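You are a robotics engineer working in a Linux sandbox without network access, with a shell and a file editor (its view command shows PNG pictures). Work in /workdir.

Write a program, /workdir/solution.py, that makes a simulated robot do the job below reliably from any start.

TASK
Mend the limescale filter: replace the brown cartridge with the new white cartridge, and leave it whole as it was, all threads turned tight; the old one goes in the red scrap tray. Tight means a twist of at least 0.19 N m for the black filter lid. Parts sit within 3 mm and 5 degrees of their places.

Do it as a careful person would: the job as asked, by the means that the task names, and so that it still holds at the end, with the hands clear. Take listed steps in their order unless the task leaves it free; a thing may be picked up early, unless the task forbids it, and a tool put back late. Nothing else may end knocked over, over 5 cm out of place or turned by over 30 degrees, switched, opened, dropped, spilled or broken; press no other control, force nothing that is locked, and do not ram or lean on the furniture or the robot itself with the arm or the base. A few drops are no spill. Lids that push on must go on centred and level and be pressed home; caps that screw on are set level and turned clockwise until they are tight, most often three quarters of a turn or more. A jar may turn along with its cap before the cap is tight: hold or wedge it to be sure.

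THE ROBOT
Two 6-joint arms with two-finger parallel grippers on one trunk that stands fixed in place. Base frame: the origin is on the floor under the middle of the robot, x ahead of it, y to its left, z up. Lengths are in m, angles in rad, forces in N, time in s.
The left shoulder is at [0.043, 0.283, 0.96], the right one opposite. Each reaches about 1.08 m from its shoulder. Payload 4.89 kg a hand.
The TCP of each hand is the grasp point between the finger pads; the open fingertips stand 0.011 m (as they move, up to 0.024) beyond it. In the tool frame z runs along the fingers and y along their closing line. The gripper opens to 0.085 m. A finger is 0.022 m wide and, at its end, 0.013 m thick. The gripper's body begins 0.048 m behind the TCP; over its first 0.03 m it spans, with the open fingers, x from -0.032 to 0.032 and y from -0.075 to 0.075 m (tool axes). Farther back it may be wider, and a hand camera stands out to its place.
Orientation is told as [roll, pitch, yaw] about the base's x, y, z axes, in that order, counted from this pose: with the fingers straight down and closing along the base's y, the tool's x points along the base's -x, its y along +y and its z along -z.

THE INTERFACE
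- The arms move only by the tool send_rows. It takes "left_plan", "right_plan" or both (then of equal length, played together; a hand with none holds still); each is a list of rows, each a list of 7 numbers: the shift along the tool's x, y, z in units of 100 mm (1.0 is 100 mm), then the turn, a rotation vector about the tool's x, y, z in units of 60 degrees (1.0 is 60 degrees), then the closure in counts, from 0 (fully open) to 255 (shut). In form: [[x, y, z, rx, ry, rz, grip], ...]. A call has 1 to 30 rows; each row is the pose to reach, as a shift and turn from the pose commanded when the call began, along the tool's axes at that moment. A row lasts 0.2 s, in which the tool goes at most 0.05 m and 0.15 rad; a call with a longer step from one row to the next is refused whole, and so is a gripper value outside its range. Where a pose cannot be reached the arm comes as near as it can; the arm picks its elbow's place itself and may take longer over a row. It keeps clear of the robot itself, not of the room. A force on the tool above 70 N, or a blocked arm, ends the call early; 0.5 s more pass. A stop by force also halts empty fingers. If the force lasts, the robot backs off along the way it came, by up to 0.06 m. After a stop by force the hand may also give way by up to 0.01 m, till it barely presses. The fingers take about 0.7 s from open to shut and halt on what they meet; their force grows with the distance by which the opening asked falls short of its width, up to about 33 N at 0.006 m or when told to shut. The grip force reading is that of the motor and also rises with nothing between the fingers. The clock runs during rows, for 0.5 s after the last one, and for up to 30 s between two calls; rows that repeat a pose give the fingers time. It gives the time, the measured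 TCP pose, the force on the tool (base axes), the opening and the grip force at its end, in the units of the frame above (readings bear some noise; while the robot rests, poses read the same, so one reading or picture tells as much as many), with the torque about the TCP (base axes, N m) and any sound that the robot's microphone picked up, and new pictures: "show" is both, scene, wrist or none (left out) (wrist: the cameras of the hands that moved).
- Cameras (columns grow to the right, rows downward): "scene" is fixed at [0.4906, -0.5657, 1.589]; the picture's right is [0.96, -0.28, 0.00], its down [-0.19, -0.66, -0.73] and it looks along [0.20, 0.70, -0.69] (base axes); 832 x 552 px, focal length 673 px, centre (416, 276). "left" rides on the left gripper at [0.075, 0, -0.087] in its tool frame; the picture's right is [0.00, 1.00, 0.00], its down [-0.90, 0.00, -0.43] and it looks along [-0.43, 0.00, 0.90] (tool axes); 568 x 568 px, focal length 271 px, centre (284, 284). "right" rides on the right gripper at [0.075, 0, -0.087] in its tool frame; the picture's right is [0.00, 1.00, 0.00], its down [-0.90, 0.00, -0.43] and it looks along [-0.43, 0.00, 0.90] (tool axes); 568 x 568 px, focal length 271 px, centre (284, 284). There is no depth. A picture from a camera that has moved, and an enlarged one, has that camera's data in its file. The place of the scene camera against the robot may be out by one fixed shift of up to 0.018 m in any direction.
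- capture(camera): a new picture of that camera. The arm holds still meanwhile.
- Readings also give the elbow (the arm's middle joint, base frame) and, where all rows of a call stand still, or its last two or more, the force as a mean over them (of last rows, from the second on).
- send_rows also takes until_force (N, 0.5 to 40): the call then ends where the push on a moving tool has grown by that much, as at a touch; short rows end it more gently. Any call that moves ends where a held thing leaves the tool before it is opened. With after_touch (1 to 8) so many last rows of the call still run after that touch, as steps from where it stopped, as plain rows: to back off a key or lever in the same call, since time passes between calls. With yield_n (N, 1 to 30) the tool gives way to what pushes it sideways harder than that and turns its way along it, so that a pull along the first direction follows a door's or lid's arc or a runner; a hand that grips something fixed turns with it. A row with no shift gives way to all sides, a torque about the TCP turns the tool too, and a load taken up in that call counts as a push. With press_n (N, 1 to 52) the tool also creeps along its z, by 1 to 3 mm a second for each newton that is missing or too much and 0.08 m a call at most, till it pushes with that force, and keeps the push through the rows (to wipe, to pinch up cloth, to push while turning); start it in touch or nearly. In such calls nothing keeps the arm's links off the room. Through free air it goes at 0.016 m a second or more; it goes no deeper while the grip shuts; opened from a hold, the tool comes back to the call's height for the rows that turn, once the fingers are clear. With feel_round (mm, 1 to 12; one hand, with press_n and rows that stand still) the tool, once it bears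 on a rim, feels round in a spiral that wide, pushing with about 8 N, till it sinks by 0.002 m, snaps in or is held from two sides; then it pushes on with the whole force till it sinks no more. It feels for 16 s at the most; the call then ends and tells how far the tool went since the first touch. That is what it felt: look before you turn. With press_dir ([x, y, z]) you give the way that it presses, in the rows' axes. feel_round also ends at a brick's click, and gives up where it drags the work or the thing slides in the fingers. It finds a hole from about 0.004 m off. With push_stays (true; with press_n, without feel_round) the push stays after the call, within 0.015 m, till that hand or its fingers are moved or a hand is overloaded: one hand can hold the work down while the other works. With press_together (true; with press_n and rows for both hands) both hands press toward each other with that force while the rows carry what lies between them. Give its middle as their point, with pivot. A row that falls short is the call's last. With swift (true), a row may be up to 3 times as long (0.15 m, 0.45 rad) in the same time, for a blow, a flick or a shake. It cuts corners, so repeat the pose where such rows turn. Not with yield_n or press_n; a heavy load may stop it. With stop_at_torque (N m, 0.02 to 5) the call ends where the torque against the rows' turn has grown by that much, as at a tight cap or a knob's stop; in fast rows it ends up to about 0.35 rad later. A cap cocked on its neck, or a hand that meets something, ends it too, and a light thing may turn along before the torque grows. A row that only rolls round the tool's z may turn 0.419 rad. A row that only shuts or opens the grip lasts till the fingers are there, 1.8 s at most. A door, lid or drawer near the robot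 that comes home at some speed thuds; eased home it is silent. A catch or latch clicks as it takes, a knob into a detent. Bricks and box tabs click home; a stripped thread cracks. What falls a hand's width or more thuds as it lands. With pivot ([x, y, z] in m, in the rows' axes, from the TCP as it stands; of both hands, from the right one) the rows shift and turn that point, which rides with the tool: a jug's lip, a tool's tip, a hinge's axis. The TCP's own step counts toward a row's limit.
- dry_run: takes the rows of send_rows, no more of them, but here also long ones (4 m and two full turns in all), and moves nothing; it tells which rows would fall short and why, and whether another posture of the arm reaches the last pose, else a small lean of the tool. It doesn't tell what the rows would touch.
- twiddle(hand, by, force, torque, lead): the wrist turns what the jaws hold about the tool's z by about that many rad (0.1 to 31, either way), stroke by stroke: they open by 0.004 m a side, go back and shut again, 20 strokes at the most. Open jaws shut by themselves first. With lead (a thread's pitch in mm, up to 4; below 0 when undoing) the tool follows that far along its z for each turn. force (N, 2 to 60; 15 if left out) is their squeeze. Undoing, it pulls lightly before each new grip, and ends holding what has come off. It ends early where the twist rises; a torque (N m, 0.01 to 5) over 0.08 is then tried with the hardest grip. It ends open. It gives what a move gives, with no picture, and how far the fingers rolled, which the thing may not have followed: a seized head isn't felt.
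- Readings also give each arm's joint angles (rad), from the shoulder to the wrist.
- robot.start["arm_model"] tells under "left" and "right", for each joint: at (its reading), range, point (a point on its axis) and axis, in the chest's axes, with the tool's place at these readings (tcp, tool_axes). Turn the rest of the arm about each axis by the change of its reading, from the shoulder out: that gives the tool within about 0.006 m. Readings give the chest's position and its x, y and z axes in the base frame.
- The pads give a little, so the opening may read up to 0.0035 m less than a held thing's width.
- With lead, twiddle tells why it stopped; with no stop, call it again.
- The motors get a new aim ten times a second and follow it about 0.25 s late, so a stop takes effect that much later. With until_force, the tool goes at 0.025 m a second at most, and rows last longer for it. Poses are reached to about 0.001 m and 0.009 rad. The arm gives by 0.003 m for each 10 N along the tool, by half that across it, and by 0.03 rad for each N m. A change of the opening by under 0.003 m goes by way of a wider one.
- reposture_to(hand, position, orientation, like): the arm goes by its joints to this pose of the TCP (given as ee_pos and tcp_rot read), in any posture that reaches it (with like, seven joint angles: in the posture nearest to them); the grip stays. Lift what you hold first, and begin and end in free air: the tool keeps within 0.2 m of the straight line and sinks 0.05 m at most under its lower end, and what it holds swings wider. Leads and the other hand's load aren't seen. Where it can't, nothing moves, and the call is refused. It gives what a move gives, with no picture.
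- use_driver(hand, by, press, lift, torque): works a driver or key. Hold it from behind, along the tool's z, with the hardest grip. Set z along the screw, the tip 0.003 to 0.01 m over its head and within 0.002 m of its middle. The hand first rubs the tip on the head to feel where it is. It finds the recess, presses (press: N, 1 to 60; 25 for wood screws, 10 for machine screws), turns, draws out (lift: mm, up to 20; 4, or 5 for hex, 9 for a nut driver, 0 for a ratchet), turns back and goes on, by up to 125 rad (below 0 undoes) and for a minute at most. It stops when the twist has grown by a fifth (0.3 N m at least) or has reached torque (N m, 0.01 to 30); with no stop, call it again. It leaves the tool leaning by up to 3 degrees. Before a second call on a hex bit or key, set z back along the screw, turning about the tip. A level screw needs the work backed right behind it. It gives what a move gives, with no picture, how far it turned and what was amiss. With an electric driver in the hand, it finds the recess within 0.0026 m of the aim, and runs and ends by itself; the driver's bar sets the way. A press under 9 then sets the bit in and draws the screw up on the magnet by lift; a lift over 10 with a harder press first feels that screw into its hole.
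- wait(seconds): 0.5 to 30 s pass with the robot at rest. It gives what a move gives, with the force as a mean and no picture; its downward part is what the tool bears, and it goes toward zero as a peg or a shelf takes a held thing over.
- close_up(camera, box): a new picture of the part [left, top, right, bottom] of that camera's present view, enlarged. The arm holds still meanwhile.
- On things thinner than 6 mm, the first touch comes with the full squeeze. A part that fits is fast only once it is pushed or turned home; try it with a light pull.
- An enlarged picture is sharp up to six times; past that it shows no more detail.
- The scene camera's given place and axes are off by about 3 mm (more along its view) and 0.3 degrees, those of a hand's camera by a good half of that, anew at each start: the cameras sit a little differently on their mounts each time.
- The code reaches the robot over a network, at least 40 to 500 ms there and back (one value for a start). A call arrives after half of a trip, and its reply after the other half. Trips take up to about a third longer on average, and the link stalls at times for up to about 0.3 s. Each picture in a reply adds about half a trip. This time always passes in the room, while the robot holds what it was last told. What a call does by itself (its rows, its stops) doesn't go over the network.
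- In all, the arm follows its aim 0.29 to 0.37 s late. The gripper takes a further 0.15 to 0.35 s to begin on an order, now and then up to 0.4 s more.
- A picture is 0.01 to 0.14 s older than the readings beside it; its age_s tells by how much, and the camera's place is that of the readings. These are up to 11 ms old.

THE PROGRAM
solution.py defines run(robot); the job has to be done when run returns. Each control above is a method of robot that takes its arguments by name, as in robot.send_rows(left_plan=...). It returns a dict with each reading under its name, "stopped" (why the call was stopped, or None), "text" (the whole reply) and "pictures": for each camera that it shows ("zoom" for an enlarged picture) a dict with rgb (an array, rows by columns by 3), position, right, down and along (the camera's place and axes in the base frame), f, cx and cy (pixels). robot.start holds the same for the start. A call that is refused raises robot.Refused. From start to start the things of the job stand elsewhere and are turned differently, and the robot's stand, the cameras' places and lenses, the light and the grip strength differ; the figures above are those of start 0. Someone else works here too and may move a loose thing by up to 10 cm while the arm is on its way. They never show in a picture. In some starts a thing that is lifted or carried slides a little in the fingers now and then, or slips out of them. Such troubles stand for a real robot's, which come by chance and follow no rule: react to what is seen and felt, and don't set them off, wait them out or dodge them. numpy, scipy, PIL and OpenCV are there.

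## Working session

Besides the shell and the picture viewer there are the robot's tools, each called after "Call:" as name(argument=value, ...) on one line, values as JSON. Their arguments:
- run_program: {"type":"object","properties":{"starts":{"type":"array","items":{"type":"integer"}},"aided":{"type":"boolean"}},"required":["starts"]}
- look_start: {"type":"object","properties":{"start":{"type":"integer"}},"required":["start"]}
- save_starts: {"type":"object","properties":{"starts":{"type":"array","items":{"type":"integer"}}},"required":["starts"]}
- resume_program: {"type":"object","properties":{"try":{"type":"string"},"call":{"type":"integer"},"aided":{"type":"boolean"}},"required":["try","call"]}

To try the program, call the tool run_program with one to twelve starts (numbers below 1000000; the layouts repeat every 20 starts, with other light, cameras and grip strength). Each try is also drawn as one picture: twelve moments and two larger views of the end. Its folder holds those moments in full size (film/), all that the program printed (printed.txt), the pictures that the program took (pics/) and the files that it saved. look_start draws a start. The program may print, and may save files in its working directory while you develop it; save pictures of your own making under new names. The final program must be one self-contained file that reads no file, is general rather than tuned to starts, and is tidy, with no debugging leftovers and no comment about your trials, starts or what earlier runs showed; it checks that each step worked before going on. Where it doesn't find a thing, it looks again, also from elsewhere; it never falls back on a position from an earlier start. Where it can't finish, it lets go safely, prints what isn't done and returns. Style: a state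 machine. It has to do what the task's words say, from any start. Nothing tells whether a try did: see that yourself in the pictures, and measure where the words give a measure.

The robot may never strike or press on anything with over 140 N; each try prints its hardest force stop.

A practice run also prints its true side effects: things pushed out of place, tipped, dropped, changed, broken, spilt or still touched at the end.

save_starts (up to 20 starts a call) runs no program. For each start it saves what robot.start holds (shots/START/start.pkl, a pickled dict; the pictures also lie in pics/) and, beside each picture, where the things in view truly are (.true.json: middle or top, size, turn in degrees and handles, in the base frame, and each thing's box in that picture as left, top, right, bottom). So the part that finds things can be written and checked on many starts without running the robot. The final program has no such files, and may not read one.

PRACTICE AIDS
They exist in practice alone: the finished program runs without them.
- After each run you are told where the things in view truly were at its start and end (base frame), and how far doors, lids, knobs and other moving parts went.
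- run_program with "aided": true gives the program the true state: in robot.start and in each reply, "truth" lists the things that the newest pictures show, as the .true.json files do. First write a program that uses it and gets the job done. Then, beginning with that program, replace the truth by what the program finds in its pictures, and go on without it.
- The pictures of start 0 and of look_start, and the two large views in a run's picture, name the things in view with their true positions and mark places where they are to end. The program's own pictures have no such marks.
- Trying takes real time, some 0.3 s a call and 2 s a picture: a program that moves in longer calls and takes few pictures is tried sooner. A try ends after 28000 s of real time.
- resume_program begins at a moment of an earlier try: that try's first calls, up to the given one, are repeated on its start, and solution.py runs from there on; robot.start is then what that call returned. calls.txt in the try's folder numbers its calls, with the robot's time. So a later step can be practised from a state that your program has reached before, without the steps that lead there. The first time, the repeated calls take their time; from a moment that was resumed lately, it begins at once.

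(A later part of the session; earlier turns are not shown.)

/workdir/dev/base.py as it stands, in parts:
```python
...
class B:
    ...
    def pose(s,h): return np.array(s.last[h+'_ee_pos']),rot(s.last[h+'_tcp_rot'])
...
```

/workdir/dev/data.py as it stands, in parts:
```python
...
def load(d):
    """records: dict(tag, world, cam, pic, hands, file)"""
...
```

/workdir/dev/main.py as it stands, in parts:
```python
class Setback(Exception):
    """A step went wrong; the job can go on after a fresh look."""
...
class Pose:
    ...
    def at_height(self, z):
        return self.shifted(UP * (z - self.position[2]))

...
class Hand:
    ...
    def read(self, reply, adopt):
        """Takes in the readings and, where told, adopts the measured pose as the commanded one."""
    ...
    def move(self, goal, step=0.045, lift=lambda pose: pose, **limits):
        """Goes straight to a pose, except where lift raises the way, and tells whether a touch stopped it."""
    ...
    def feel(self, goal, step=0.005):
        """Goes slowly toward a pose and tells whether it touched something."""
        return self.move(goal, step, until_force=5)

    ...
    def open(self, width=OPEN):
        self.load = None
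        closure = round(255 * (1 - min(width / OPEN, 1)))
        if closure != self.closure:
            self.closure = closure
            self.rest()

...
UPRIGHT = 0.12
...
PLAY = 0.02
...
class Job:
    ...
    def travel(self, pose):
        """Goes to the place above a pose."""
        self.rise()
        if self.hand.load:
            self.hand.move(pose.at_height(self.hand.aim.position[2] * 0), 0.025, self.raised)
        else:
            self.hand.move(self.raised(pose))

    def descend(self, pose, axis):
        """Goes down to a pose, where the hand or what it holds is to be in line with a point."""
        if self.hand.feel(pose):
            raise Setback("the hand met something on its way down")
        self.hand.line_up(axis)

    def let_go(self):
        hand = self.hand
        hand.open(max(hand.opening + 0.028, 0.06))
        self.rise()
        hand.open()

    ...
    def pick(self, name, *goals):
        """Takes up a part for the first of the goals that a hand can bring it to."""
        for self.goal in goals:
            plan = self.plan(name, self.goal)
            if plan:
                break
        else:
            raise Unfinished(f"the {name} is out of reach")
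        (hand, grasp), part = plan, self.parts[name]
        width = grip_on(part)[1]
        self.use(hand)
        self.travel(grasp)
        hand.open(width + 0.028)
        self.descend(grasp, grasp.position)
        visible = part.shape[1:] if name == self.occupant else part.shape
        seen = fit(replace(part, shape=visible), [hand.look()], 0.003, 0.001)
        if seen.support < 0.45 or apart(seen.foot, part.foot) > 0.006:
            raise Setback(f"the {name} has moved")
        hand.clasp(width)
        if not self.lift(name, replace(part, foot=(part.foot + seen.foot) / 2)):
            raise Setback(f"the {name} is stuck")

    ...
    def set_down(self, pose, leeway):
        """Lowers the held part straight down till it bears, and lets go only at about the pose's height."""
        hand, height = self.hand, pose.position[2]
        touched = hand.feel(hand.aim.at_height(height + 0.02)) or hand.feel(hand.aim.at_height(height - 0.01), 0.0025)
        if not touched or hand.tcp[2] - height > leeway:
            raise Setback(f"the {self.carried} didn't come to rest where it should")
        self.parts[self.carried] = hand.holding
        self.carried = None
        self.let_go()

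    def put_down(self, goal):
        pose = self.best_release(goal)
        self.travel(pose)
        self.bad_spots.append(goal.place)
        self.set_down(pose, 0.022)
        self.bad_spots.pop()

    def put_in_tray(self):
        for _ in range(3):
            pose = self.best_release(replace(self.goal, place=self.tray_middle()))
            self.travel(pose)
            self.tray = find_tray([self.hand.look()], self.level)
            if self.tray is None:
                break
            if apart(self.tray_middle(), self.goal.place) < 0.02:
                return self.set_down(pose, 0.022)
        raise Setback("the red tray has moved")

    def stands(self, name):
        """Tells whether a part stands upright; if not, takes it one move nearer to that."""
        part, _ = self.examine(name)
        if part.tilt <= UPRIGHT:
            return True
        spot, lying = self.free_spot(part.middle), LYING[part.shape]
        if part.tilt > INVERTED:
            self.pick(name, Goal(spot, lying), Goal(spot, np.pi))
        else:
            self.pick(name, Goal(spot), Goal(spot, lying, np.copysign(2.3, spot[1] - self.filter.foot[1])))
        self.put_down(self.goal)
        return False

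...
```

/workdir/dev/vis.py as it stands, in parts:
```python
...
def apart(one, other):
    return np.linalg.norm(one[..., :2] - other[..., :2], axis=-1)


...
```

```bash
cd /workdir && cat dev/vis.py; cat dev/build.sh; cat dev/harness.py; cat dev/inject.py; cat dev/sh.sh
```

```text
"""Replaces the cartridge of a limescale filter and screws its lid tight again.

The hand cameras find each part by fitting its outline to their pictures. A state machine
does one step at a time and looks at the housing after each to decide what comes next.
"""

from dataclasses import dataclass, replace
from enum import Enum, auto
from itertools import combinations, count, product

import cv2
import numpy as np
from scipy.spatial.transform import Rotation

UP = np.array([0.0, 0.0, 1.0])

# A shape is a stack of convex round sections: (colour, [(radius, height), ...]).
HOUSING = (
    ("blue", ((0.036, 0.013), (0.036, 0.028))),
    ("blue", ((0.0315, 0.028), (0.0315, 0.074))),
    ("blue", ((0.027, 0.074), (0.027, 0.091), (0.026, 0.095))),
)
LID = (
    ("dark", ((0.028, 0.0),)),
    ("dark", ((0.033, 0.0), (0.033, 0.020), (0.028, 0.022))),
    ("dark", ((0.028, 0.022), (0.026, 0.047), (0.025, 0.050))),
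    ("light", ((0.025, 0.050),)),
)
CARTRIDGE = (
    ("dark", ((0.0205, 0.0), (0.0205, 0.014))),
    (None, ((0.020, 0.014), (0.020, 0.085))),
    ("green", ((0.0209, 0.085), (0.0209, 0.093), (0.0187, 0.095))),
)
HELD_CARTRIDGE = (
    ("light", ((0.0192, 0.014), (0.0192, 0.016))),
    (None, ((0.020, 0.017), (0.020, 0.085))),
    CARTRIDGE[2],
)
RIM = 0.095
LID_SEAT = 0.077
CARTRIDGE_SEAT = 0.025
THREAD = 0.008
PITCH = 0.0027


def raised(shape, by):
    return tuple((colour, tuple((r, h + by) for r, h in rings)) for colour, rings in shape)


CLOSED = HOUSING[:2] + raised(LID[1:], LID_SEAT)
LOOSE = HOUSING[:2] + raised(LID[1:], LID_SEAT + THREAD)
LOADED = HOUSING + raised(((None, ((0.02, 0.07), (0.02, 0.085))), CARTRIDGE[2]), CARTRIDGE_SEAT)


def unit(v):
    return v / np.maximum(np.linalg.norm(v, axis=-1, keepdims=True), 1e-12)


def heading(angle):
    return np.array([np.cos(angle), np.sin(angle), 0.0])


def apart(one, other):
    return np.linalg.norm(one[..., :2] - other[..., :2], axis=-1)


def tool_axes(rpy):
    return Rotation.from_euler("xyz", rpy).as_matrix() * [-1, 1, -1]


def fingertip(opening):
    return 0.024 - 0.013 * (opening / 0.085) ** 2.3


class View:
    """A hand camera's picture, with the camera's place and the part that the gripper hides."""

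    def __init__(self, picture, tcp, axes, opening, mount):
        self.rgb = cv2.GaussianBlur(np.asarray(picture["rgb"], np.float32), (0, 0), 0.7)
        self.position = tcp + axes @ mount
        self.axes = np.array([picture["right"], picture["down"], picture["along"]])
        self.focal = picture["f"]
        self.centre = np.array([picture["cx"], picture["cy"]]) - 0.5
        self.tool = axes
        self.shades = {}
        self.clear = np.ones(self.rgb.shape[:2], np.float32)
        half, tip = opening / 2, fingertip(opening)
        blocks = [[(0.018, y, z) for y in (-0.06, 0.06) for z in (-0.07, -0.049)]]
        for side in (-1, 1):
            pad = [(0.0125, side * (half + y), tip + z) for y in (-0.0015, 0.011) for z in (0.002, -0.04)]
            links = [(0.02, side * y, z) for y, z in ((0.012, -0.06), (half + 0.05, -0.06), (half + 0.03, -0.025))]
            blocks += [pad, pad[1::2] + links]
        for block in blocks:
            corners = np.vstack([block, np.multiply(block, [-1, 1, 1])])
            hull = cv2.convexHull(self.project(tcp + corners @ axes.T).astype(np.int32))
            cv2.fillConvexPoly(self.clear, hull, 0)
        self.clear[[0, -1]] = self.clear[:, [0, -1]] = 0

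    def project(self, points):
        local = (points - self.position) @ self.axes.T
        return self.centre + self.focal * local[..., :2] / np.maximum(local[..., 2:], 0.005)

    def ray(self, pixels):
        flat = (pixels - self.centre) / self.focal
        return unit(flat @ self.axes[:2] + self.axes[2])

    def on_level(self, pixels, z):
        ray = self.ray(pixels)
        return self.position + ray * (z - self.position[2]) / np.minimum(ray[..., 2:], -0.05)

    def shade(self, colour):
        """A picture that is the brighter the more a pixel has of the colour."""
        if colour not in self.shades:
            r, g, b = cv2.split(self.rgb)
            value = np.maximum(np.maximum(r, g), b) + 8
            self.shades[colour] = {
                "green": lambda: (g - np.maximum(r, b)) / value,
                "blue": lambda: (b - np.maximum(r, 2 * g - b)) / value,
                "red": lambda: (r - g - 2 * np.abs(g - b)) / value,
                "brown": lambda: (r - b) / value,
                "vivid": lambda: (value - 8 - np.minimum(np.minimum(r, g), b)) / value,
                "dark": lambda: -np.log(value),
                "light": lambda: np.log(value),
            }[colour]()
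        return self.shades[colour]

    def sample(self, image, points):
        pixels = self.project(points).astype(np.float32)
        grid = pixels.reshape(len(pixels), -1, 2)
        values = cv2.remap(image, grid, None, cv2.INTER_LINEAR, borderMode=cv2.BORDER_REPLICATE)
        return values.reshape(pixels.shape[:-1])

    def blobs(self, colour, least):
        mask = ((self.shade(colour) > least) & (self.clear > 0)).astype(np.uint8)
        contours, _ = cv2.findContours(mask, cv2.RETR_EXTERNAL, cv2.CHAIN_APPROX_NONE)
        return [c[:, 0].astype(float) for c in contours if cv2.contourArea(c) > 12]


@dataclass
class Part:
    """A round part: its shape, the middle of its foot, its axis and how well pictures bear it out."""

    shape: tuple
    foot: np.ndarray
    axis: np.ndarray
    support: float = 0.0

    @property
    def height(self):
        return self.shape[-1][1][-1][1]

    @property
    def middle(self):
        return self.foot + self.axis * self.height / 2

    @property
    def tilt(self):
        return np.arccos(np.clip(self.axis[2], -1, 1))

    @property
    def lowest(self):
        rings = [ring for _, section in self.shape for ring in section]
        return self.foot[2] + min(h * self.axis[2] - r * np.sin(self.tilt) for r, h in rings)

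    def circle(self):
        across = unit(np.cross(self.axis, [0.6, 0.64, 0.48]))
        turn = np.linspace(0, 2 * np.pi, 40, endpoint=False)[:, None]
        return np.cos(turn) * across + np.sin(turn) * np.cross(self.axis, across)

    def outline(self, view, spacing=0.004):
        """Per section: its colour, the visible points of its outline and their outward normals."""
        circle = self.circle()
        eye = (view.position - self.foot) @ self.axis
        hulls = []
        for _, rings in self.shape:
            points = np.vstack([self.foot + self.axis * h + circle * r for r, h in rings])
            pixels = view.project(points).astype(np.float32)
            order = cv2.convexHull(pixels, returnPoints=False)[:, 0]
            hulls.append((points[order], pixels[order]))
        edges = []
        for i, (colour, rings) in enumerate(self.shape):
            if colour is None or len(hulls[i][0]) < 3:
                continue
            loop = np.vstack([hulls[i][0], hulls[i][0][:1]])
            sight = unit(loop - view.position)
            run = np.r_[0, np.cumsum(np.linalg.norm(np.diff(sight, axis=0), axis=1))]
            at = np.arange(0, run[-1], spacing / np.linalg.norm(loop[0] - view.position))
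            k = np.searchsorted(run, at, "right") - 1
            step = loop[k + 1] - loop[k]
            points = loop[k] + step * ((at - run[k]) / (run[k + 1] - run[k]))[:, None]
            normals = unit(np.cross(step, points - view.position))
            keep = np.ones(len(points), bool)
            probes = view.project(points + normals * 0.0015)
            if len(rings) == 1:
                facing = eye < 0 if i == 0 else eye > self.height
                keep &= facing & np.any([inside(pixels, probes) for _, pixels in hulls], axis=0)
            for j, (other, others) in enumerate(self.shape):
                in_front = (j > i) == (eye > (rings[-1][1] if j > i else rings[0][1]))
                if j != i and min(len(rings), len(others)) > 1 and (other == colour or in_front):
                    keep &= ~inside(hulls[j][1], probes)
            edges.append((colour, points[keep], normals[keep]))
        return edges


def inside(hull, pixels):
    sides = np.roll(hull, -1, axis=0) - hull
    to = pixels[:, None] - hull
    return (sides[:, 0] * to[..., 1] - sides[:, 1] * to[..., 0] >= 0).all(axis=1)


CONTRAST = {"green": 0.25, "blue": 0.25, "dark": 0.2, "light": 0.15}


def agreement(part, views, moves, blur):
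    """How well the outline lies on edges of its colour after each small move (shift, turn)."""
    total, seen, whole = np.zeros(len(moves)), 0, 1
    for view in views:
        gap = max(blur, 0.0007, 1.2 * np.linalg.norm(part.middle - view.position) / view.focal)
        edges = part.outline(view)
        whole = max(whole, sum(len(points) for _, points, _ in edges))
        for colour, points, normals in edges:
            clear = view.sample(view.clear, points) > 0.99 if len(points) else []
            if np.any(clear):
                points, normals = points[clear], normals[clear]
                moved = points + moves[:, None, :3] + np.cross(moves[:, None, 3:], points - part.middle)
                shade = view.shade(colour)
                step = view.sample(shade, moved - normals * gap) - view.sample(shade, moved + normals * gap)
                total += np.tanh(step / CONTRAST[colour]).sum(axis=1)
                seen += len(points)
    return total / max(seen, 0.85 * whole)


def fit(part, views, shift, rise=0.0, turn=0.0, rounds=7):
    """Moves a part onto its outline in the views, by about as much as shift, rise and turn allow."""
    dice = np.random.default_rng(0)
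    prior = np.array([shift, shift, rise, turn, turn, turn])
    spread, gone = np.eye(6), np.zeros(6)
    for _ in range(rounds):
        steps = dice.standard_normal((240, 6)) @ spread.T
        steps[0] = 0
        blur = 0.3 * np.linalg.norm(spread[:2] * shift, 2)
        score = agreement(part, views, steps * prior, blur) - 0.006 * ((gone + steps) ** 2) @ (prior > 0)
        best = steps[np.argsort(-score)[:16]]
        step = np.average(best, axis=0, weights=1 / np.arange(1, 17))
        spread = np.linalg.cholesky(0.8 * np.cov(best.T) + 0.12 * spread @ spread.T)
        gone += step
        axis = Rotation.from_rotvec(step[3:] * turn).apply(part.axis)
        part = Part(part.shape, part.middle + step[:3] * prior[:3] - axis * part.height / 2, axis)
    part.support = agreement(part, views, np.zeros((1, 6)), 0)[0]
    return part


def best_fit(guesses, views, shift, rise, turn):
    """Tries every guess briefly and the most promising ones in full."""
    brief = sorted((fit(g, views, shift, 0, turn / 2, 3) for g in guesses), key=lambda part: -part.support)
    return max((fit(g, views, shift / 2, rise, turn, 8) for g in brief[:3]), key=lambda part: part.support)


def resting(shape, point, height, axis, level):
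    """The part on the given level whose axis has the point at that height from its foot."""
    part = Part(shape, point - axis * height, axis)
    part.foot = part.foot + UP * (level - part.lowest)
    return part


def find_closed_filter(views):
    """The closed filter at whatever height, from blue patches that two views share."""
    rays = [[view.ray(blob.mean(axis=0)) for blob in view.blobs("blue", 0.25)] for view in views]
    guesses = []
    for (one, firsts), (two, seconds) in combinations(zip(views, rays), 2):
        for pair in ((a, b) for a in firsts for b in seconds):
            lengths = np.linalg.lstsq(np.c_[pair[0], -pair[1]], two.position - one.position, rcond=None)[0]
            a, b = one.position + lengths[0] * pair[0], two.position + lengths[1] * pair[1]
            if lengths.min() > 0.1 and np.linalg.norm(a - b) < 0.03:
                guesses.append(fit(Part(CLOSED, (a + b) / 2 - UP * 0.02, UP), views, 0.012, 0.02, 0, 4))
    return best_fit(guesses, views, 0.006, 0.006, 0) if guesses else None


def find_filter(views, near, shapes, rise):
    """The filter round a known place, in whichever of the shapes it now has."""
    blobs = [view.on_level(blob.mean(axis=0), near[2] + 0.04) for view in views for blob in view.blobs("blue", 0.25)]
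    places = [near] + [blob - UP * 0.04 for blob in blobs if apart(blob, near) < 0.25]
    rough = best_fit([Part(shape, place, UP) for place in places for shape in shapes[:2]], views, 0.01, rise, 0)
    fits = [fit(Part(shape, rough.foot, UP), views, 0.003, rise) for shape in shapes]
    return max(fits, key=lambda part: part.support)


def find_cartridges(views, level):
    """Cartridges in any attitude, each found from its green cap."""
    found = []
    for view in views:
        for blob in view.blobs("green", 0.18):
            rays = view.ray(blob)
            sight = unit(rays.mean(axis=0))
            cap = view.position + sight * 0.041 / np.sqrt(2 - 2 * (rays @ rays.T).min())
            known = any(np.linalg.norm(np.cross(part.foot + part.axis * 0.09 - cap, sight)) < 0.015 for part in found)
            if known or not level - 0.1 < cap[2] < level + 0.2:
                continue
            long_way = np.linalg.eigh(np.cov(view.on_level(blob, level)[:, :2].T))[1][:, 1]
            turns = np.arctan2(long_way[1], long_way[0]) + np.arange(16) * np.pi / 8
            guesses = [Part(CARTRIDGE, cap - UP * 0.09, UP)]
            for axis in [UP, -UP] + [heading(turn) for turn in turns]:
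                z = resting(CARTRIDGE, cap, 0.09, axis, level + 0.003).foot[2] + axis[2] * 0.09
                guesses.append(Part(CARTRIDGE, view.on_level(blob.mean(axis=0), z) - axis * 0.09, axis))
            part = best_fit(guesses, views, 0.005, 0.005, 0.14)
            beyond = np.linalg.norm(np.cross(rays, part.foot + part.axis * 0.09 - view.position), axis=1) > 0.027
            if part.support > 0.4 and beyond.mean() < 0.1:
                found.append(part)
    return sorted(found, key=lambda part: -part.support)


def brownness(part, views):
    """How brown the pleats under a cartridge's cap are."""
    circle = part.circle()
    values = []
    for view in views:
        facing = circle[circle @ unit(view.position - part.middle) > 0]
        facing = facing[np.argsort(-facing @ (view.position - part.middle))[:9]]
        points = np.vstack([part.foot + part.axis * (part.height - d) + facing * 0.02 for d in (0.015, 0.019, 0.023)])
        values += list(view.sample(view.shade("brown"), points)[view.sample(view.clear, points) > 0.99])
    return np.median(values) if values else np.nan


def blackness(part, views):
    """The share of a part's surface that is colourless and darker than most of the picture."""
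    circle = part.circle()
    points = np.vstack([part.middle + circle * r + part.axis * h for r in (0.008, 0.02) for h in (-0.018, 0, 0.018)])
    black = []
    for view in views:
        usual = np.median(view.shade("light")[view.clear > 0])
        plain = (view.sample(view.shade("light"), points) < usual) & (view.sample(view.shade("vivid"), points) < 0.3)
        black += list(plain[view.sample(view.clear, points) > 0.99])
    return np.mean(black) if black else 0.0


def top_view(view, image, centre, z, span, cell):
    """The image as seen from straight above on the level z, and the place of each of its cells."""
    steps = np.arange(-span, span + cell / 2, cell)
    places = np.stack(np.meshgrid(centre[0] + steps, centre[1] + steps, [z], indexing="ij"), -1)[:, :, 0]
    return view.sample(image, places), places


def find_lids(views, level, centre, span):
    """Lids in any attitude, each found from a dark round patch."""
    axes = [UP, -UP] + [heading(a) * 0.97 - UP * 0.24 for a in np.arange(8) * np.pi / 4]
    seeds = []
    for view in views:
        dark, places = top_view(view, view.shade("dark"), centre, level + 0.028, span, 0.003)
        clear, _ = top_view(view, view.clear, centre, level + 0.028, span, 0.003)
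        dark = cv2.GaussianBlur(dark, (0, 0), 0.8)
        roundness = 0
        for way in (heading(a)[:2] for a in np.arange(16) * np.pi / 8):
            inner, outer = (np.roll(dark, np.rint(way * r).astype(int), (0, 1)) for r in (8, 13))
            roundness = roundness + np.tanh((inner - outer) / 0.15) / 16
        roundness *= cv2.erode(clear, np.ones((13, 13))) > 0.99
        peaks = (roundness == cv2.dilate(roundness, np.ones((13, 13)))) & (roundness > 0.4)
        seeds += zip(roundness[peaks], places[peaks])
    found = []
    for _, place in sorted(seeds, key=lambda seed: -seed[0]):
        if len(found) < 5 and all(np.linalg.norm(place - part.middle) > 0.025 for part in found):
            guesses = [resting(LID, place, 0.025, unit(axis), level + 0.002) for axis in axes]
            lid = best_fit(guesses, views, 0.007, 0.003, 0.15)
            lid.support *= blackness(lid, views)
            found.append(lid)
    return sorted(found, key=lambda part: -part.support)


def find_tray(views, level):
    """The corners of the red tray's rim, from the view that shows most of it."""
    best, most = None, 0.012
    for view in views:
        for blob in view.blobs("red", 0.22):
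            rim = view.on_level(blob, level + 0.035)[:, :2].astype(np.float32)
            box, area = cv2.minAreaRect(rim), cv2.contourArea(cv2.convexHull(rim))
            if area > most and 0.11 < min(box[1]) and max(box[1]) < 0.23:
                best, most = cv2.boxPoints(box), area
    return best


def free_room(views, housing):
    """Places on the counter round the housing, and how far each is from anything else."""
    span, cell = 0.6, 0.004
    edges, seen = [], []
    for view in views:
        colour, places = top_view(view, view.shade("vivid"), housing, housing[2], span, cell)
        light, _ = top_view(view, cv2.GaussianBlur(view.shade("light"), (0, 0), 0.8), housing, housing[2], span, cell)
        clear, _ = top_view(view, view.clear, housing, housing[2], span, cell)
        sharp = np.abs(light - cv2.GaussianBlur(light, (0, 0), 1.5))
        edges.append(cv2.dilate(((sharp > 0.035) | (colour > 0.35)).astype(np.uint8), np.ones((3, 3))) > 0)
        seen.append(clear > 0.99)
    taken = np.all(np.array(edges) | ~np.array(seen), axis=0)
    ahead = places[:, 0, 0]
    front = ahead[(taken.mean(axis=1) > 0.85) & (ahead < housing[0] - 0.05)].max(initial=housing[0] - 0.25)
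    taken[ahead <= front] = True
    taken[np.linalg.norm(places - housing, axis=2) < 0.085] = True
    room = cv2.distanceTransform(np.pad(~taken, 1).astype(np.uint8), cv2.DIST_L2, 5)[1:-1, 1:-1] * cell
    return places, room
#!/bin/bash
# usage: build.sh [extra files...]   (no args: final program)
cd /workdir
{ cat dev/vis.py; echo; echo; cat dev/main.py; for f in "$@"; do cat dev/$f.py; done; } > solution.py
python3 dev/lint.py solution.py $([ $# = 0 ] && echo -u) && python3 -c "import ast;ast.parse(open('solution.py').read())"


# ---------------- dev harness ----------------
import time as _time, traceback as _tb, builtins as _b
_log = open('log.txt', 'w'); _W = {}; _T = [0.0]
np.set_printoptions(precision=4, suppress=True, linewidth=250)
def L(*a): _b.print(*a, file=_log, flush=True)
def print(*a): L('PRINT', *a); _b.print(*a)
_SN = {HOUSING: 'empty', LOADED: 'loaded', CLOSED: 'closed', LOOSE: 'loose', LID: 'lid', CARTRIDGE: 'cart', CARTRIDGE[1:]: 'cap', HELD_CARTRIDGE: 'cap', HOUSING[:2]: 'body', LID[1:]: 'lidtop'}
def _P(p):
    if p is None: return 'None'
    n = _SN.get(p.shape, '?'); s = '%s foot %s tilt %.2f hd %.2f sup %.2f' % (n, p.foot, p.tilt, np.arctan2(p.axis[1], p.axis[0]), p.support)
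    names = {'lid': ['black filter lid'], 'cart': ['white cartridge', 'brown cartridge'], 'cap': ['white cartridge', 'brown cartridge']}.get(n, ['limescale filter housing'])
    es = [(p.middle if n in ('lid', 'cart', 'cap') else p.foot + UP * 0.047) - _W[k]['centre'] for k in names if k in _W]
    if es: s += ' ERR %s' % np.round(min(es, key=np.linalg.norm) * 1e3, 1)
    return s
def _truth(o):
    t = [x for x in o.get('truth', []) if 'centre' in x and any(k in x['name'] for k in ('cartridge', 'housing', 'filter lid', 'scrap'))]
    ch = [x for x in t if x['name'] not in _W or np.abs(np.subtract(_W[x['name']]['centre'], x['centre'])).max() > 0.0005 or _W[x['name']]['tilt'] != x['tilt']]
    for x in t: _W[x['name']] = x
    if ch: L('       T', [(x['name'][:5], x['centre'], x['yaw'], x['tilt']) for x in ch])
class _R:
    def __init__(s, r): s.r = r; s.start = r.start; s.Refused = r.Refused; s.n = 0; _truth(r.start)
    def send_rows(s, **k):
        o = s.r.send_rows(**k); h = 'left' if 'left_plan' in k else 'right'; s.n += 1; _T[0] = o['time_s']
        rows = k[h + '_plan']
        L('    #%d %s t%.0f n%d g%d' % (s.n, h[0], o['time_s'], len(rows), rows[-1][6]), o[h + '_ee_pos'], o[h + '_tcp_rot'], 'F', o.get(h + '_mean force', o[h + '_ft_force']), 'Mz', o[h + '_moment'][2], 'w', o[h + '_grip_width'], 'q', o[h + '_joint angles'][3::3], 'PIC' if o.get('pictures') else '', 'STOP ' + o['stopped'][:90] if o['stopped'] else '', *[l for l in o['text'].split('\n') if 'sound' in l or 'hear' in l])
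        _truth(o); return o
def _show(x):
    if isinstance(x, Part): return _P(x)
    if isinstance(x, Pose): return 'Pose(%s %.2f %.2f)' % (x.position, x.yaw, x.lean)
    if isinstance(x, Goal): return 'Goal(%s %.2f %s)' % (x.place, x.tilt, x.pointing)
    if isinstance(x, Hand): return x.side
    if isinstance(x, (tuple, list)): return '[' + ', '.join(_show(y) for y in x) + ']'
    if isinstance(x, View): return 'view'
    return str(x).replace('\n', '')
def _wrap(cls, name, after=None):
    f = getattr(cls, name)
    def g(s, *a, **k):
        if name == 'step': L('==', a[0].name, 't%.0f' % _T[0])
        t = _time.process_time(); r = f(s, *a, **k)
        if name != 'step': L('  %s%s -> %s' % (name, _show(a), _show(r)), after(s) if after else '', '(%.1fs)' % (_time.process_time() - t))
        return r
    setattr(cls, name, g)
for _n in ('step', 'examine', 'candidates', 'plan', 'best_release', 'free_spot', 'tray_middle'): _wrap(Job, _n)
_wrap(Job, 'view_filter', lambda s: _P(s.filter)); _wrap(Job, 'gauge', lambda s: s.level); _wrap(Job, 'survey', lambda s: _P(s.filter))
_wrap(Job, 'calibrate', lambda s: (s.hand.mount - [0.075, 0, -0.087]) * 1e3)
_wrap(Job, 'find_occupant', lambda s: [_P(p) for p in s.parts.values() if apart(p.foot, s.filter.foot) < 0.03]); _wrap(Hand, 'contact')
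_wrap(Job, 'lift', lambda s: 'load %s' % s.hand.load.foot)
_fit = fit
def fit(*a, **k):
    import sys
    p = _fit(*a, **k); who = sys._getframe(1).f_code.co_name
    if who in ('pick', 'bring_over_housing', 'reach_for_lid'): L('  fit in', who, _P(p), 'moved', np.round((p.foot - a[0].foot) * 1e3, 1))
    return p
_run = run
def run(robot):
    try: _run(_R(robot))
    except Exception: L(_tb.format_exc()); _b.print(_tb.format_exc()[-900:])
    _b.print('t %.0f' % _T[0])
_move = Hand.move
def _mv(s, *a, **k):
    r = _move(s, *a, **k)
    if not r: L('       e', np.round((s.tcp - s.aim.position) * 1e3, 1), np.round(Rotation.from_matrix(s.axes @ s.aim_axes.T).as_rotvec() * 1e3))
    return r
Hand.move = _mv


# ---------------- dev fault injection: drops ----------------
_J = {}
_init = Job.__init__
def _ji(s, robot):
    _init(s, robot); _J['job'] = s
    _J['dice'] = np.random.default_rng(int(np.asarray(robot.start['pictures']['scene']['rgb'], np.int64).sum()) % 100000)
    _J['left'] = {OLD: 1, NEW: 1, COVER: 1}
Job.__init__ = _ji
_send = _R.send_rows
def _inj(s, **k):
    job = _J['job']; hand = job.hand; key = hand.side + '_plan'
    if hand.load and key in k and 'until_force' not in k and _J['left'].get(job.carried):
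        rows = k[key]
        if np.hypot(*(hand.aim_axes @ rows[-1][:3])[:2]) > 0.7 and (job.carried != COVER or _J['dice'].random() < 0.5):
            _J['left'][job.carried] -= 1
            at = int(_J['dice'].integers(0, max(1, len(rows) - 4)))
            g = int(255 * (1 - (hand.opening + 0.008) / 0.085))
            L('  INJECT drop', job.carried, 'row', at, 'of', len(rows), 'near', hand.tcp + hand.aim_axes @ rows[min(at + 1, len(rows) - 1)][:3] * 0.1)
            _send(s, **{key: [r[:6] + [g] if i >= at else r for i, r in enumerate(rows)]}, show='none')
            o = _send(s, **{key: [[0, 0, 0, 0, 0, 0, 255]]}, show='scene')
            o['stopped'] = 'the held thing left the tool'
            return o
    return _send(s, **k)
_R.send_rows = _inj
#!/bin/bash
# usage: sh.sh rundir from-regex nlines
cut -c1-${4:-200} runs/$1/log.txt | grep -v '^       e' | awk '!/^    #/ || /STOP/' | sed 's/stopped in row//; s/the force on the tool.*/FORCE/' | sed -n "/$2/,\$p" | head -$3
```

```bash
cd /workdir && sed -n 352,545p dev/main.py
```

```text
        except (Setback, self.refused) as trouble:
            print(f"{state.name}: {trouble}")
            return state if state is State.WITHDRAW else State.RECOVER
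        except Unfinished as reason:
            print(f"{state.name}: giving up, as {reason}")
            self.abandoned |= state is State.SCRAP_OLD
            return {State.SCRAP_OLD: State.RECOVER, State.WITHDRAW: State.END}.get(state, State.WITHDRAW)

    def report(self):
        steps = (
            (self.scrapped, "the brown cartridge is not in the red tray"),
            (self.swapped, "the white cartridge is not in the filter"),
            (self.tight, "the lid is not screwed tight again"),
        )
        undone = "; ".join(words for done, words in steps if not done)
        return f"Not done: {undone}." if undone else "Done: cartridge replaced, lid tight, old cartridge in the red tray."

    # States

    def survey(self):
        for views in self.overviews():
            found = find_closed_filter(views)
            if found and found.support > 0.6:
                self.filter = found
                self.parts = {NEW: part for part in self.candidates(NEW, views, found.foot, 0.7)[:1]}
                self.tray = find_tray(views, self.level)
                if self.parts and self.tray is not None:
                    break
        if not self.filter:
            raise Unfinished("the filter is nowhere to be seen")
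        return State.GAUGE

    def gauge(self):
        """Finds the counter's height by touching the lid with shut fingers."""
        self.use(self.nearest(self.filter.foot))
        self.view_filter()
        hand, height = self.hand, self.filter.height + fingertip(0.0)
        hand.open(0.0)
        if not hand.feel(Pose(self.filter.foot + UP * (height - 0.012), hand.aim.yaw), 0.002):
            raise Setback("the fingers missed the lid")
        self.filter.foot[2] = hand.tcp[2] - height
        self.gauged = True
        self.rise()
        hand.open()
        return State.CALIBRATE

    def calibrate(self):
        """Finds where a hand's camera sits on its mount, from two sides of the closed filter."""
        self.use(max(self.uncalibrated, key=lambda hand: apart(self.filter.foot, hand.shoulder)))
        views = [self.view_filter(), self.hover(self.filter.foot, -SWING)]
        fits = [fit(self.filter, [view], 0.004, 0.003, rounds=9) for view in views]
        model = np.vstack([np.c_[np.eye(3)[:, :2], -view.tool] for view in views])
        seen = np.concatenate([part.foot - UP * self.level for part in fits])
        place, offset = np.split(np.linalg.lstsq(model, seen, rcond=None)[0], [2])
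        if min(part.support for part in fits) < 0.35 or np.linalg.norm(offset) > 0.012:
            raise Setback("the two views of the filter disagree")
        self.filter.foot[:2] = place
        self.hand.mount = self.hand.mount + offset
        self.uncalibrated.remove(self.hand)
        return State.CALIBRATE if self.uncalibrated else State.INSPECT

    def inspect(self):
        """Looks at the filter and picks the next step from what is in and on it."""
        self.use(self.hand)
        self.occupant = self.find_occupant(self.view_filter())
        part = self.parts.get(self.occupant)
        if self.occupant == COVER:
            gap = part.foot[2] - self.level - LID_SEAT
            if gap > THREAD + 0.006 or part.tilt > 2 * UPRIGHT:
                return State.TAKE_OUT
            if not self.swapped or gap > (0.004 if self.tight else THREAD + 0.004) or part.tilt > UPRIGHT:
                return State.UNSCREW
            return State.WITHDRAW if self.tight else State.TIGHTEN
        self.swapped = self.occupant == NEW and part.foot[2] - self.level - CARTRIDGE_SEAT < 0.008
        if part and not self.swapped:
            return State.TAKE_OUT
        if not (self.scrapped or self.abandoned):
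            return State.SCRAP_OLD
        return State.FIT_LID if self.swapped else State.INSERT_NEW

    def unscrew(self):
        """Each stroke rises a little more than the thread: once nothing pulls back, the lid is off."""
        self.tight = self.swapped = False
        hand, width = self.reach_for_lid(-SWING)
        start, lid = hand.aim, self.parts[COVER].foot - hand.tcp
        undone = (self.parts[COVER].foot[2] - self.level - LID_SEAT) / THREAD
        for stroke in range(7):
            hand.clasp(width)
            if stroke or undone < 0.75:
                hand.spin(-2 * SWING, -PITCH * SWING / np.pi - 0.003, stop_at_torque=0.35 if stroke else 1.0)
            if hand.force[2] > -1.5 and self.lift(COVER, Part(LID, hand.tcp + lid, UP)):
                hand.spin(hand.aim.yaw - hand.radial(hand.tcp))
                self.put_down(Goal(self.free_spot(hand.tcp)))
                return State.INSPECT
            self.wind_back(start, width)
        raise Setback("the lid doesn't come off")

    def take_out(self):
        """Takes the old cartridge to the tray, or a part that didn't seat to the counter."""
        old = self.occupant == OLD
        self.pick(self.occupant, Goal(self.tray_middle() if old else self.free_spot(self.filter.foot)))
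        self.put_down(self.goal)
        return State.SCRAP_OLD if old else State.INSPECT

    def scrap_old(self):
        """Sees that the old cartridge is in the tray, and brings it there if not."""
        part, view = self.examine(OLD)
        known, self.tray = self.tray, find_tray([view], self.level)
        if self.tray is None and known is not None:
            self.tray = find_tray([self.hover(np.r_[known.mean(axis=0), self.level])], self.level)
        middle = self.tray_middle()
        if cv2.pointPolygonTest(self.tray, tuple(part.middle[:2]), True) > 0.02 and part.lowest < self.level + 0.015:
            self.scrapped = True
            return State.INSPECT
        self.pick(OLD, Goal(middle, np.pi / 2 * round(part.tilt / (np.pi / 2))))
        self.put_down(self.goal)
        return State.SCRAP_OLD

    def insert_new(self):
        if not self.stands(NEW):
            return State.INSERT_NEW
        seated = self.bring_over_housing(NEW, CARTRIDGE_SEAT)
        self.enter_bore(seated)
        self.set_down(seated, 0.012)
        return State.INSPECT

    def fit_lid(self):
        if not self.stands(COVER):
            return State.FIT_LID
        seated = self.bring_over_housing(COVER, LID_SEAT + THREAD)
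        self.descend(seated.shifted(UP * 0.026), self.filter.foot)
        self.set_down(seated, 0.012)
        return State.INSPECT

    def tighten(self):
        """Turns the lid in long strokes till it bites, then in small steps till it is tight."""
        hand, width = self.reach_for_lid(SWING - 0.1)
        start, stroke = hand.aim, 2 * SWING - 0.2
        for _ in range(7):
            hand.clasp(width)
            bites = hand.spin(stroke, PITCH * stroke / (2 * np.pi) + 0.001, 0.2, stop_at_torque=0.15)
            while (bites or hand.twist > 0.1) and not self.tight and hand.aim.yaw > start.yaw - stroke - 0.55:
                bites = hand.spin(0.04)
                self.tight = hand.twist >= TIGHT
            if self.tight:
                self.let_go()
                return State.INSPECT
            self.wind_back(start, width)
        return State.UNSCREW

    def recover(self):
        """Frees the hand; a part that fell is first looked for under the place where it was lost."""
        hand = self.hand
        if hand.load:
            self.put_down(Goal(self.free_spot(hand.tcp), self.goal.tilt))
        elif self.filter:
            if self.carried:
                self.parts[self.carried] = resting(SHAPES[self.carried], hand.tcp, 0, UP, self.level)
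            self.let_go()
        self.carried = None
        if self.uncalibrated:
            return State.CALIBRATE if self.gauged else State.SURVEY
        return State.INSPECT

    def withdraw(self):
        self.recover()
        for hand in self.hands:
            hand.park()
        return State.END

    # Looking

    def overviews(self):
        """Yields a growing set of views of the counter, each time from other places."""
        self.views = []
        stations = (0.6, 0.19, 0.22, 0.0, 0.3), (0.68, 0.02, 0.2, 0.6, 0.2), (0.5, 0.2, 0.3, -0.5, 0.55)
        for ahead, inward, height, yaw, lean in stations:
            for hand in sorted(self.hands, key=lambda hand: hand is not self.hand):
                hand.move(Pose(hand.shoulder + [ahead, -hand.sign * inward, height], hand.sign * yaw, lean))
                self.views.append(hand.look())
            yield self.views

    def hover(self, point, turn=0.0):
        """A view of a point from close above."""
        self.travel(Pose(point, self.hand.radial(point) + turn))
        return self.hand.look()

    def view_filter(self):
        """Looks at the filter from close above, wherever it has got to."""
        shapes, rise = ([CLOSED], 0.003) if self.uncalibrated else ([HOUSING, CLOSED, LOADED, LOOSE], 0.0)
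        for _ in range(4):
            known = self.filter.foot
            view = self.hover(known)
            seen = find_filter([view], known, shapes, rise)
```

View /workdir/start0/pics/000_scene.png

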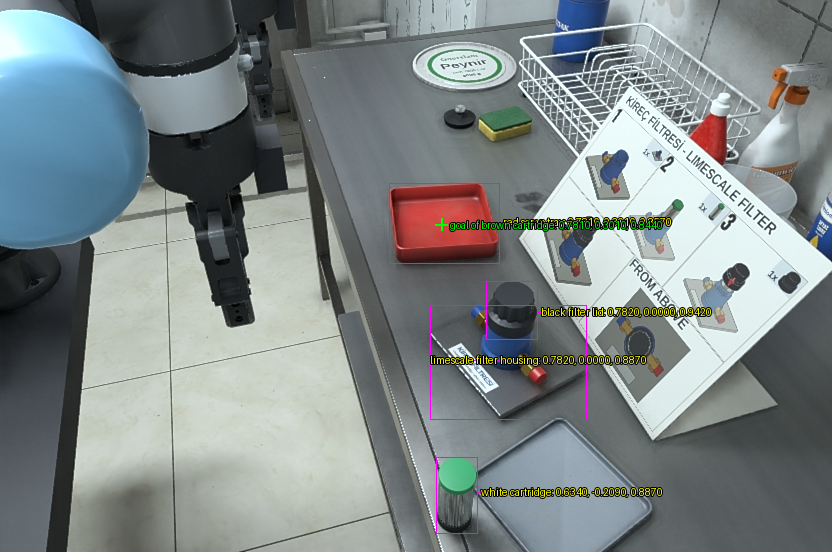

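```bash
cd /workdir && diff dev/main_v3.bak dev/main.py | sed -n 1,400p | grep -n '^<' | sed -n 1,220p | cut -c1-170
```

```text
18:<         """The held part in the base frame."""
19:<         return Part(self.load.shape, self.tcp + self.axes @ self.load.foot, self.axes @ self.load.axis)
23:<     def move(self, goal, step=0.045, **limits):
24:<         """Goes straight to a pose and tells whether a touch stopped it."""
25:<         start, knots = self.aim, np.linspace(0, 1, 4)
26:<         way = goal.position - start.position
32:<         tilts = np.array(tilts + [self.outward_tilt(start.toward(goal, knot)) for knot in knots[1:]])
36:<             pose = start.toward(goal, share)
40:<         angle = np.hypot(goal.yaw - start.yaw, goal.lean - start.lean)
41:<         angle += 3 * np.linalg.norm(np.diff(tilts, axis=0), axis=1).max()
42:<         shares = eased(max(np.linalg.norm(way) / step, angle / 0.14))
43:<         for leg in np.array_split(shares, np.ceil(len(shares) / 22)):
44:<             to_tool = self.aim_axes.T
45:<             steps = [
46:<                 (to_tool @ (pose.position - self.aim.position), Rotation.from_matrix(to_tool @ axes).as_rotvec())
47:<                 for pose, axes in map(pose_at, leg)
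48:<             ]
49:<             if self.send(steps, **limits)["stopped"]:
59:< # The hand as balls (x, y, z, radius) in the tool's frame: fingertips, knuckles, body, camera, wrist.
60:< HAND_BALLS = np.array(
61:<     [[0, side * 0.04, 0.006, 0.012] for side in (-1, 1)]
62:<     + [[0, side * 0.055, -0.03, 0.02] for side in (-1, 1)]
63:<     + [[0, side * 0.045, -0.065, 0.033] for side in (-1, 1)]
64:<     + [[0.075, 0, -0.087, 0.035], [0, 0, -0.15, 0.045], [0, 0, -0.24, 0.06]]
65:< )
99:<     if np.sin(part.tilt) < UPRIGHT:
100:<         yaws = hand.radial(part.middle) + np.array(TURNS + (2.3, -2.3))
101:<     else:
106:<     for yaw, lean in product(yaws, LEANS):
107:<         pose = Pose(grip_on(part)[0], yaw, lean)
108:<         yield pose.shifted(-0.01 * pose.axes[:, 2])
117:<         self.bad_spots = []
121:<                 return State.GAUGE
122:<         raise Unfinished("the filter is nowhere to be seen")
130:<             gap = part.foot[2] - self.level - LID_SEAT - (0 if self.tight else THREAD)
131:<             if not self.swapped or gap > 0.004 or part.tilt > UPRIGHT:
140:<         """Takes the old cartridge to the tray, or a new one that didn't seat to the counter."""
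141:<         if self.occupant == OLD:
142:<             self.pick(OLD, Goal(self.tray_middle()))
143:<             self.put_in_tray()
144:<             return State.SCRAP_OLD
145:<         self.pick(NEW, Goal(self.free_spot(self.filter.foot)))
151:<         return State.INSPECT
155:<         rim = find_tray([view], self.level)
156:<         self.tray = self.tray if rim is None else rim
162:<         self.put_in_tray()
166:<         lids = [Part(LID, foot + UP * (LID_SEAT + h), UP) for h in (0, THREAD, 0.018, 0.03, 0.043)]
167:<         lid = best_fit(lids, [view], 0.003, 0.004, 0.06)
168:<         if lid.support * blackness(lid, [view]) > 0.5:
169:<             self.parts[COVER] = refit(lid, [view])
170:<             return COVER
180:<     def travel_height(self, load):
181:<         return self.level + (0.212 if load and load.shape == CARTRIDGE else 0.185)
182:< 
184:<         """All that the hand is to keep clear of while it handles the named part, as balls."""
185:<         around = [part for other, part in self.parts.items() if other != name] + [self.filter]
186:<         balls = [[*(part.foot + part.axis * h), r] for part in around for _, rings in part.shape for r, h in rings]
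187:<         balls.append([*self.filter.foot, 0.07])
194:<             sides = np.linspace(self.tray, np.roll(self.tray, 1, axis=0), 9).reshape(-1, 2)
195:<             balls += [[x, y, self.level + 0.025, 0.01] for x, y in sides]
196:<         return np.array(balls)
202:<     def strain(self, hand, pose, part, obstacles):
206:<         axes, turn = pose.axes, abs(pose.yaw - hand.radial(pose.position))
207:<         centres = pose.position + HAND_BALLS[:, :3] @ axes.T
208:<         if turn > 2.6 or not -1.05 < pose.lean < 0.95 or centres[-1, 0] > max(pose.position[0], self.filter.foot[0]) + 0.03:
213:<         slack = min(hand.slack(pose.at_height(z).position, axes) for z in (pose.position[2], self.travel_height(part)))
217:<         gaps = np.linalg.norm(centres[:, None] - obstacles[:, :3], axis=2) - HAND_BALLS[:, 3:] - obstacles[:, 3]
218:<         gap = min(gaps.min(), (centres[:, 2] - HAND_BALLS[:, 3] - self.level)[2:].min())
219:<         return abs(pose.lean) + pose.lean**2 + 0.1 * turn + 10 * max(0.02 - slack, 0) + 60 * max(0.008 - gap, 0)
225:<                 cost = self.strain(hand, grasp, part, obstacles) + 0.1 * (hand is not self.hand)
231:<                     poses = releases(hand, in_hand(part, grasp.position, grasp.axes), goal)
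232:<                     cost += min(self.strain(hand, pose, part, obstacles) for pose in poses)
236:<         """A clear place on the counter within the working hand's reach."""
240:<         wanted = (room > 0.036) & (apart(places, foot) > 0.14) & (places[..., 0] < foot[0] + 0.03)
241:<         wanted &= apart(places, self.hand.shoulder) < 0.84
242:<         for part in self.parts.values():
243:<             wanted &= apart(places, part.middle) > 0.12
244:<         for spot in self.bad_spots:
245:<             wanted &= apart(places, spot) > 0.05
246:<         if not wanted.any():
247:<             raise Unfinished("there is no free place on the counter")
248:<         cost = apart(places, near) + 15 * np.maximum(0.055 - room, 0)
249:<         return places[wanted][np.argmin(cost[wanted])]
265:<         hand, height = self.hand, self.travel_height(self.hand.load)
266:<         if hand.aim.position[2] < height - 0.002:
267:<             hand.move(hand.aim.at_height(height), 0.025)
273:<         """Goes over everything on the counter to the place above a pose."""
277:<         self.hand.move(pose.at_height(self.travel_height(self.hand.load)), 0.025 if self.hand.load else 0.045)
```

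```bash
cd /workdir && python3 - <<'EOF'
import re
v=open('dev/vis.py').read()
v=v.replace("from itertools import combinations, count, product","from itertools import combinations, count, pairwise, product")
open('dev/vis.py','w').write(v)
m=open('dev/main.py').read()
def rep(a,b):
    global m
    assert m.count(a)==1,(m.count(a),a)
    m=m.replace(a,b)
rep("self.hand.move(pose.at_height(self.hand.aim.position[2] * 0), 0.025, self.raised)","self.hand.move(pose.at_height(self.level - 0.2), 0.025, self.raised)")
i=m.index("    def put_in_tray(self):"); j=m.index("    def stands(self, name):")
m=m[:i]+m[j:]
rep("""        self.bad_spots.append(goal.place)
        self.set_down(pose, 0.022)
        self.bad_spots.pop()
""","""        self.set_down(pose, 0.022)
""")
rep("""        if self.hand.feel(pose):
            raise Setback("the hand met""","""        if self.hand.feel(pose):
            self.snags.append(pose.position)
            raise Setback("the hand met""")
rep("""        if not touched or hand.tcp[2] - height > leeway:
""","""        if not touched or hand.tcp[2] - height > leeway:
            self.snags.append(hand.tcp)
""")
rep("hand.open(max(hand.opening + 0.028, 0.06))","hand.open(max(hand.opening + PLAY, 0.06))")
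rep("hand.open(width + 0.028)","hand.open(width + PLAY)")
rep("if seen.support < 0.45 or apart(seen.foot, part.foot) > 0.006:","if seen.support < (0.4 if part.tilt <= UPRIGHT else 0.12) or apart(seen.foot, part.foot) > 0.007:")
open('dev/main.py','w').write(m)
h=open('dev/harness.py').read()
h=h.replace("lambda s: 'load %s' % s.hand.load.foot","lambda s: 'load %s' % (s.hand.load and s.hand.load.foot)")
open('dev/harness.py','w').write(h)
EOF
python3 --version; dev/build.sh harness; grep -n "def raised\|raised(" dev/vis.py dev/main.py
```

```text
Python 3.13.15
lint done
dev/vis.py:46:def raised(shape, by):
dev/vis.py:50:CLOSED = HOUSING[:2] + raised(LID[1:], LID_SEAT)
dev/vis.py:51:LOOSE = HOUSING[:2] + raised(LID[1:], LID_SEAT + THREAD)
dev/vis.py:52:LOADED = HOUSING + raised(((None, ((0.02, 0.07), (0.02, 0.085))), CARTRIDGE[2]), CARTRIDGE_SEAT)
dev/main.py:698:    def raised(self, pose):
dev/main.py:705:        top = self.raised(self.hand.aim)
dev/main.py:715:            self.hand.move(self.raised(pose))
```

```bash
cd /workdir && sed -i 's/^def raised(shape, by)/def set_on(shape, height)/; s/tuple((r, h + by) for r, h in rings)/tuple((r, h + height) for r, h in rings)/; s/+ raised(/+ set_on(/' dev/vis.py && sed -n 44,53p dev/vis.py && dev/build.sh harness
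```

```text
def set_on(shape, height):
    return tuple((colour, tuple((r, h + height) for r, h in rings)) for colour, rings in shape)


CLOSED = HOUSING[:2] + set_on(LID[1:], LID_SEAT)
LOOSE = HOUSING[:2] + set_on(LID[1:], LID_SEAT + THREAD)
LOADED = HOUSING + set_on(((None, ((0.02, 0.07), (0.02, 0.085))), CARTRIDGE[2]), CARTRIDGE_SEAT)

lint done
```

Call:
run_program(starts=[45,47], aided=true)

```text
start 45: the program ran to its end; ended at 466 s after 168 calls; force stops 0; side effects: none; picture: runs/012_start45/film.png
truly, at the start (base frame, m): limescale filter housing middle [0.807, -0.045, 0.887], turned -88.0 degrees; white cartridge middle [0.733, -0.292, 0.891], turned 128.0 degrees; black filter lid middle [0.807, -0.045, 0.942], turned -88.0 degrees; filter scrap top [0.792, 0.283, 0.844], turned -110.0 degrees; small grey tray middle [0.768, -0.264, 0.846], turned -87.0 degrees
truly, at the end (base frame, m): limescale filter housing middle [0.813, -0.075, 0.887], turned -87.0 degrees; white cartridge middle [0.813, -0.074, 0.912], turned 144.0 degrees; black filter lid middle [0.813, -0.075, 0.942], turned -176.0 degrees; brown cartridge middle [0.792, 0.28, 0.891], turned -63.0 degrees; filter scrap top [0.792, 0.283, 0.844], turned -110.0 degrees; small grey tray middle [0.768, -0.264, 0.846], turned -87.0 degrees; red scrap tray middle [0.792, 0.283, 0.857], turned -110.0 degrees
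TAKE_OUT: the part slipped out of the fingers
Done: cartridge replaced, lid tight, old cartridge in the red tray.
t 466

start 47: the program ran to its end; ended at 422 s after 169 calls; force stops 0; side effects: none; picture: runs/012_start47/film.png
truly, at the start (base frame, m): limescale filter housing middle [0.745, 0.019, 0.887], turned -129.0 degrees; white cartridge middle [0.812, -0.224, 0.891], turned 149.0 degrees; black filter lid middle [0.745, 0.019, 0.942], turned -129.0 degrees; filter scrap top [0.719, 0.242, 0.844], turned -94.0 degrees; red scrap tray middle [0.719, 0.242, 0.857], turned -94.0 degrees; small grey tray middle [0.764, -0.247, 0.846], turned -65.0 degrees
truly, at the end (base frame, m): limescale filter housing middle [0.745, 0.019, 0.887], turned -129.0 degrees; black filter lid middle [0.745, 0.019, 0.942], turned 136.0 degrees; brown cartridge middle [0.717, 0.243, 0.891], turned -112.0 degrees; filter scrap top [0.719, 0.242, 0.844], turned -94.0 degrees; red scrap tray middle [0.719, 0.242, 0.857], turned -94.0 degrees; small grey tray middle [0.764, -0.247, 0.846], turned -65.0 degrees
FIT_LID: the black lid has moved
Done: cartridge replaced, lid tight, old cartridge in the red tray.
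t 422
```

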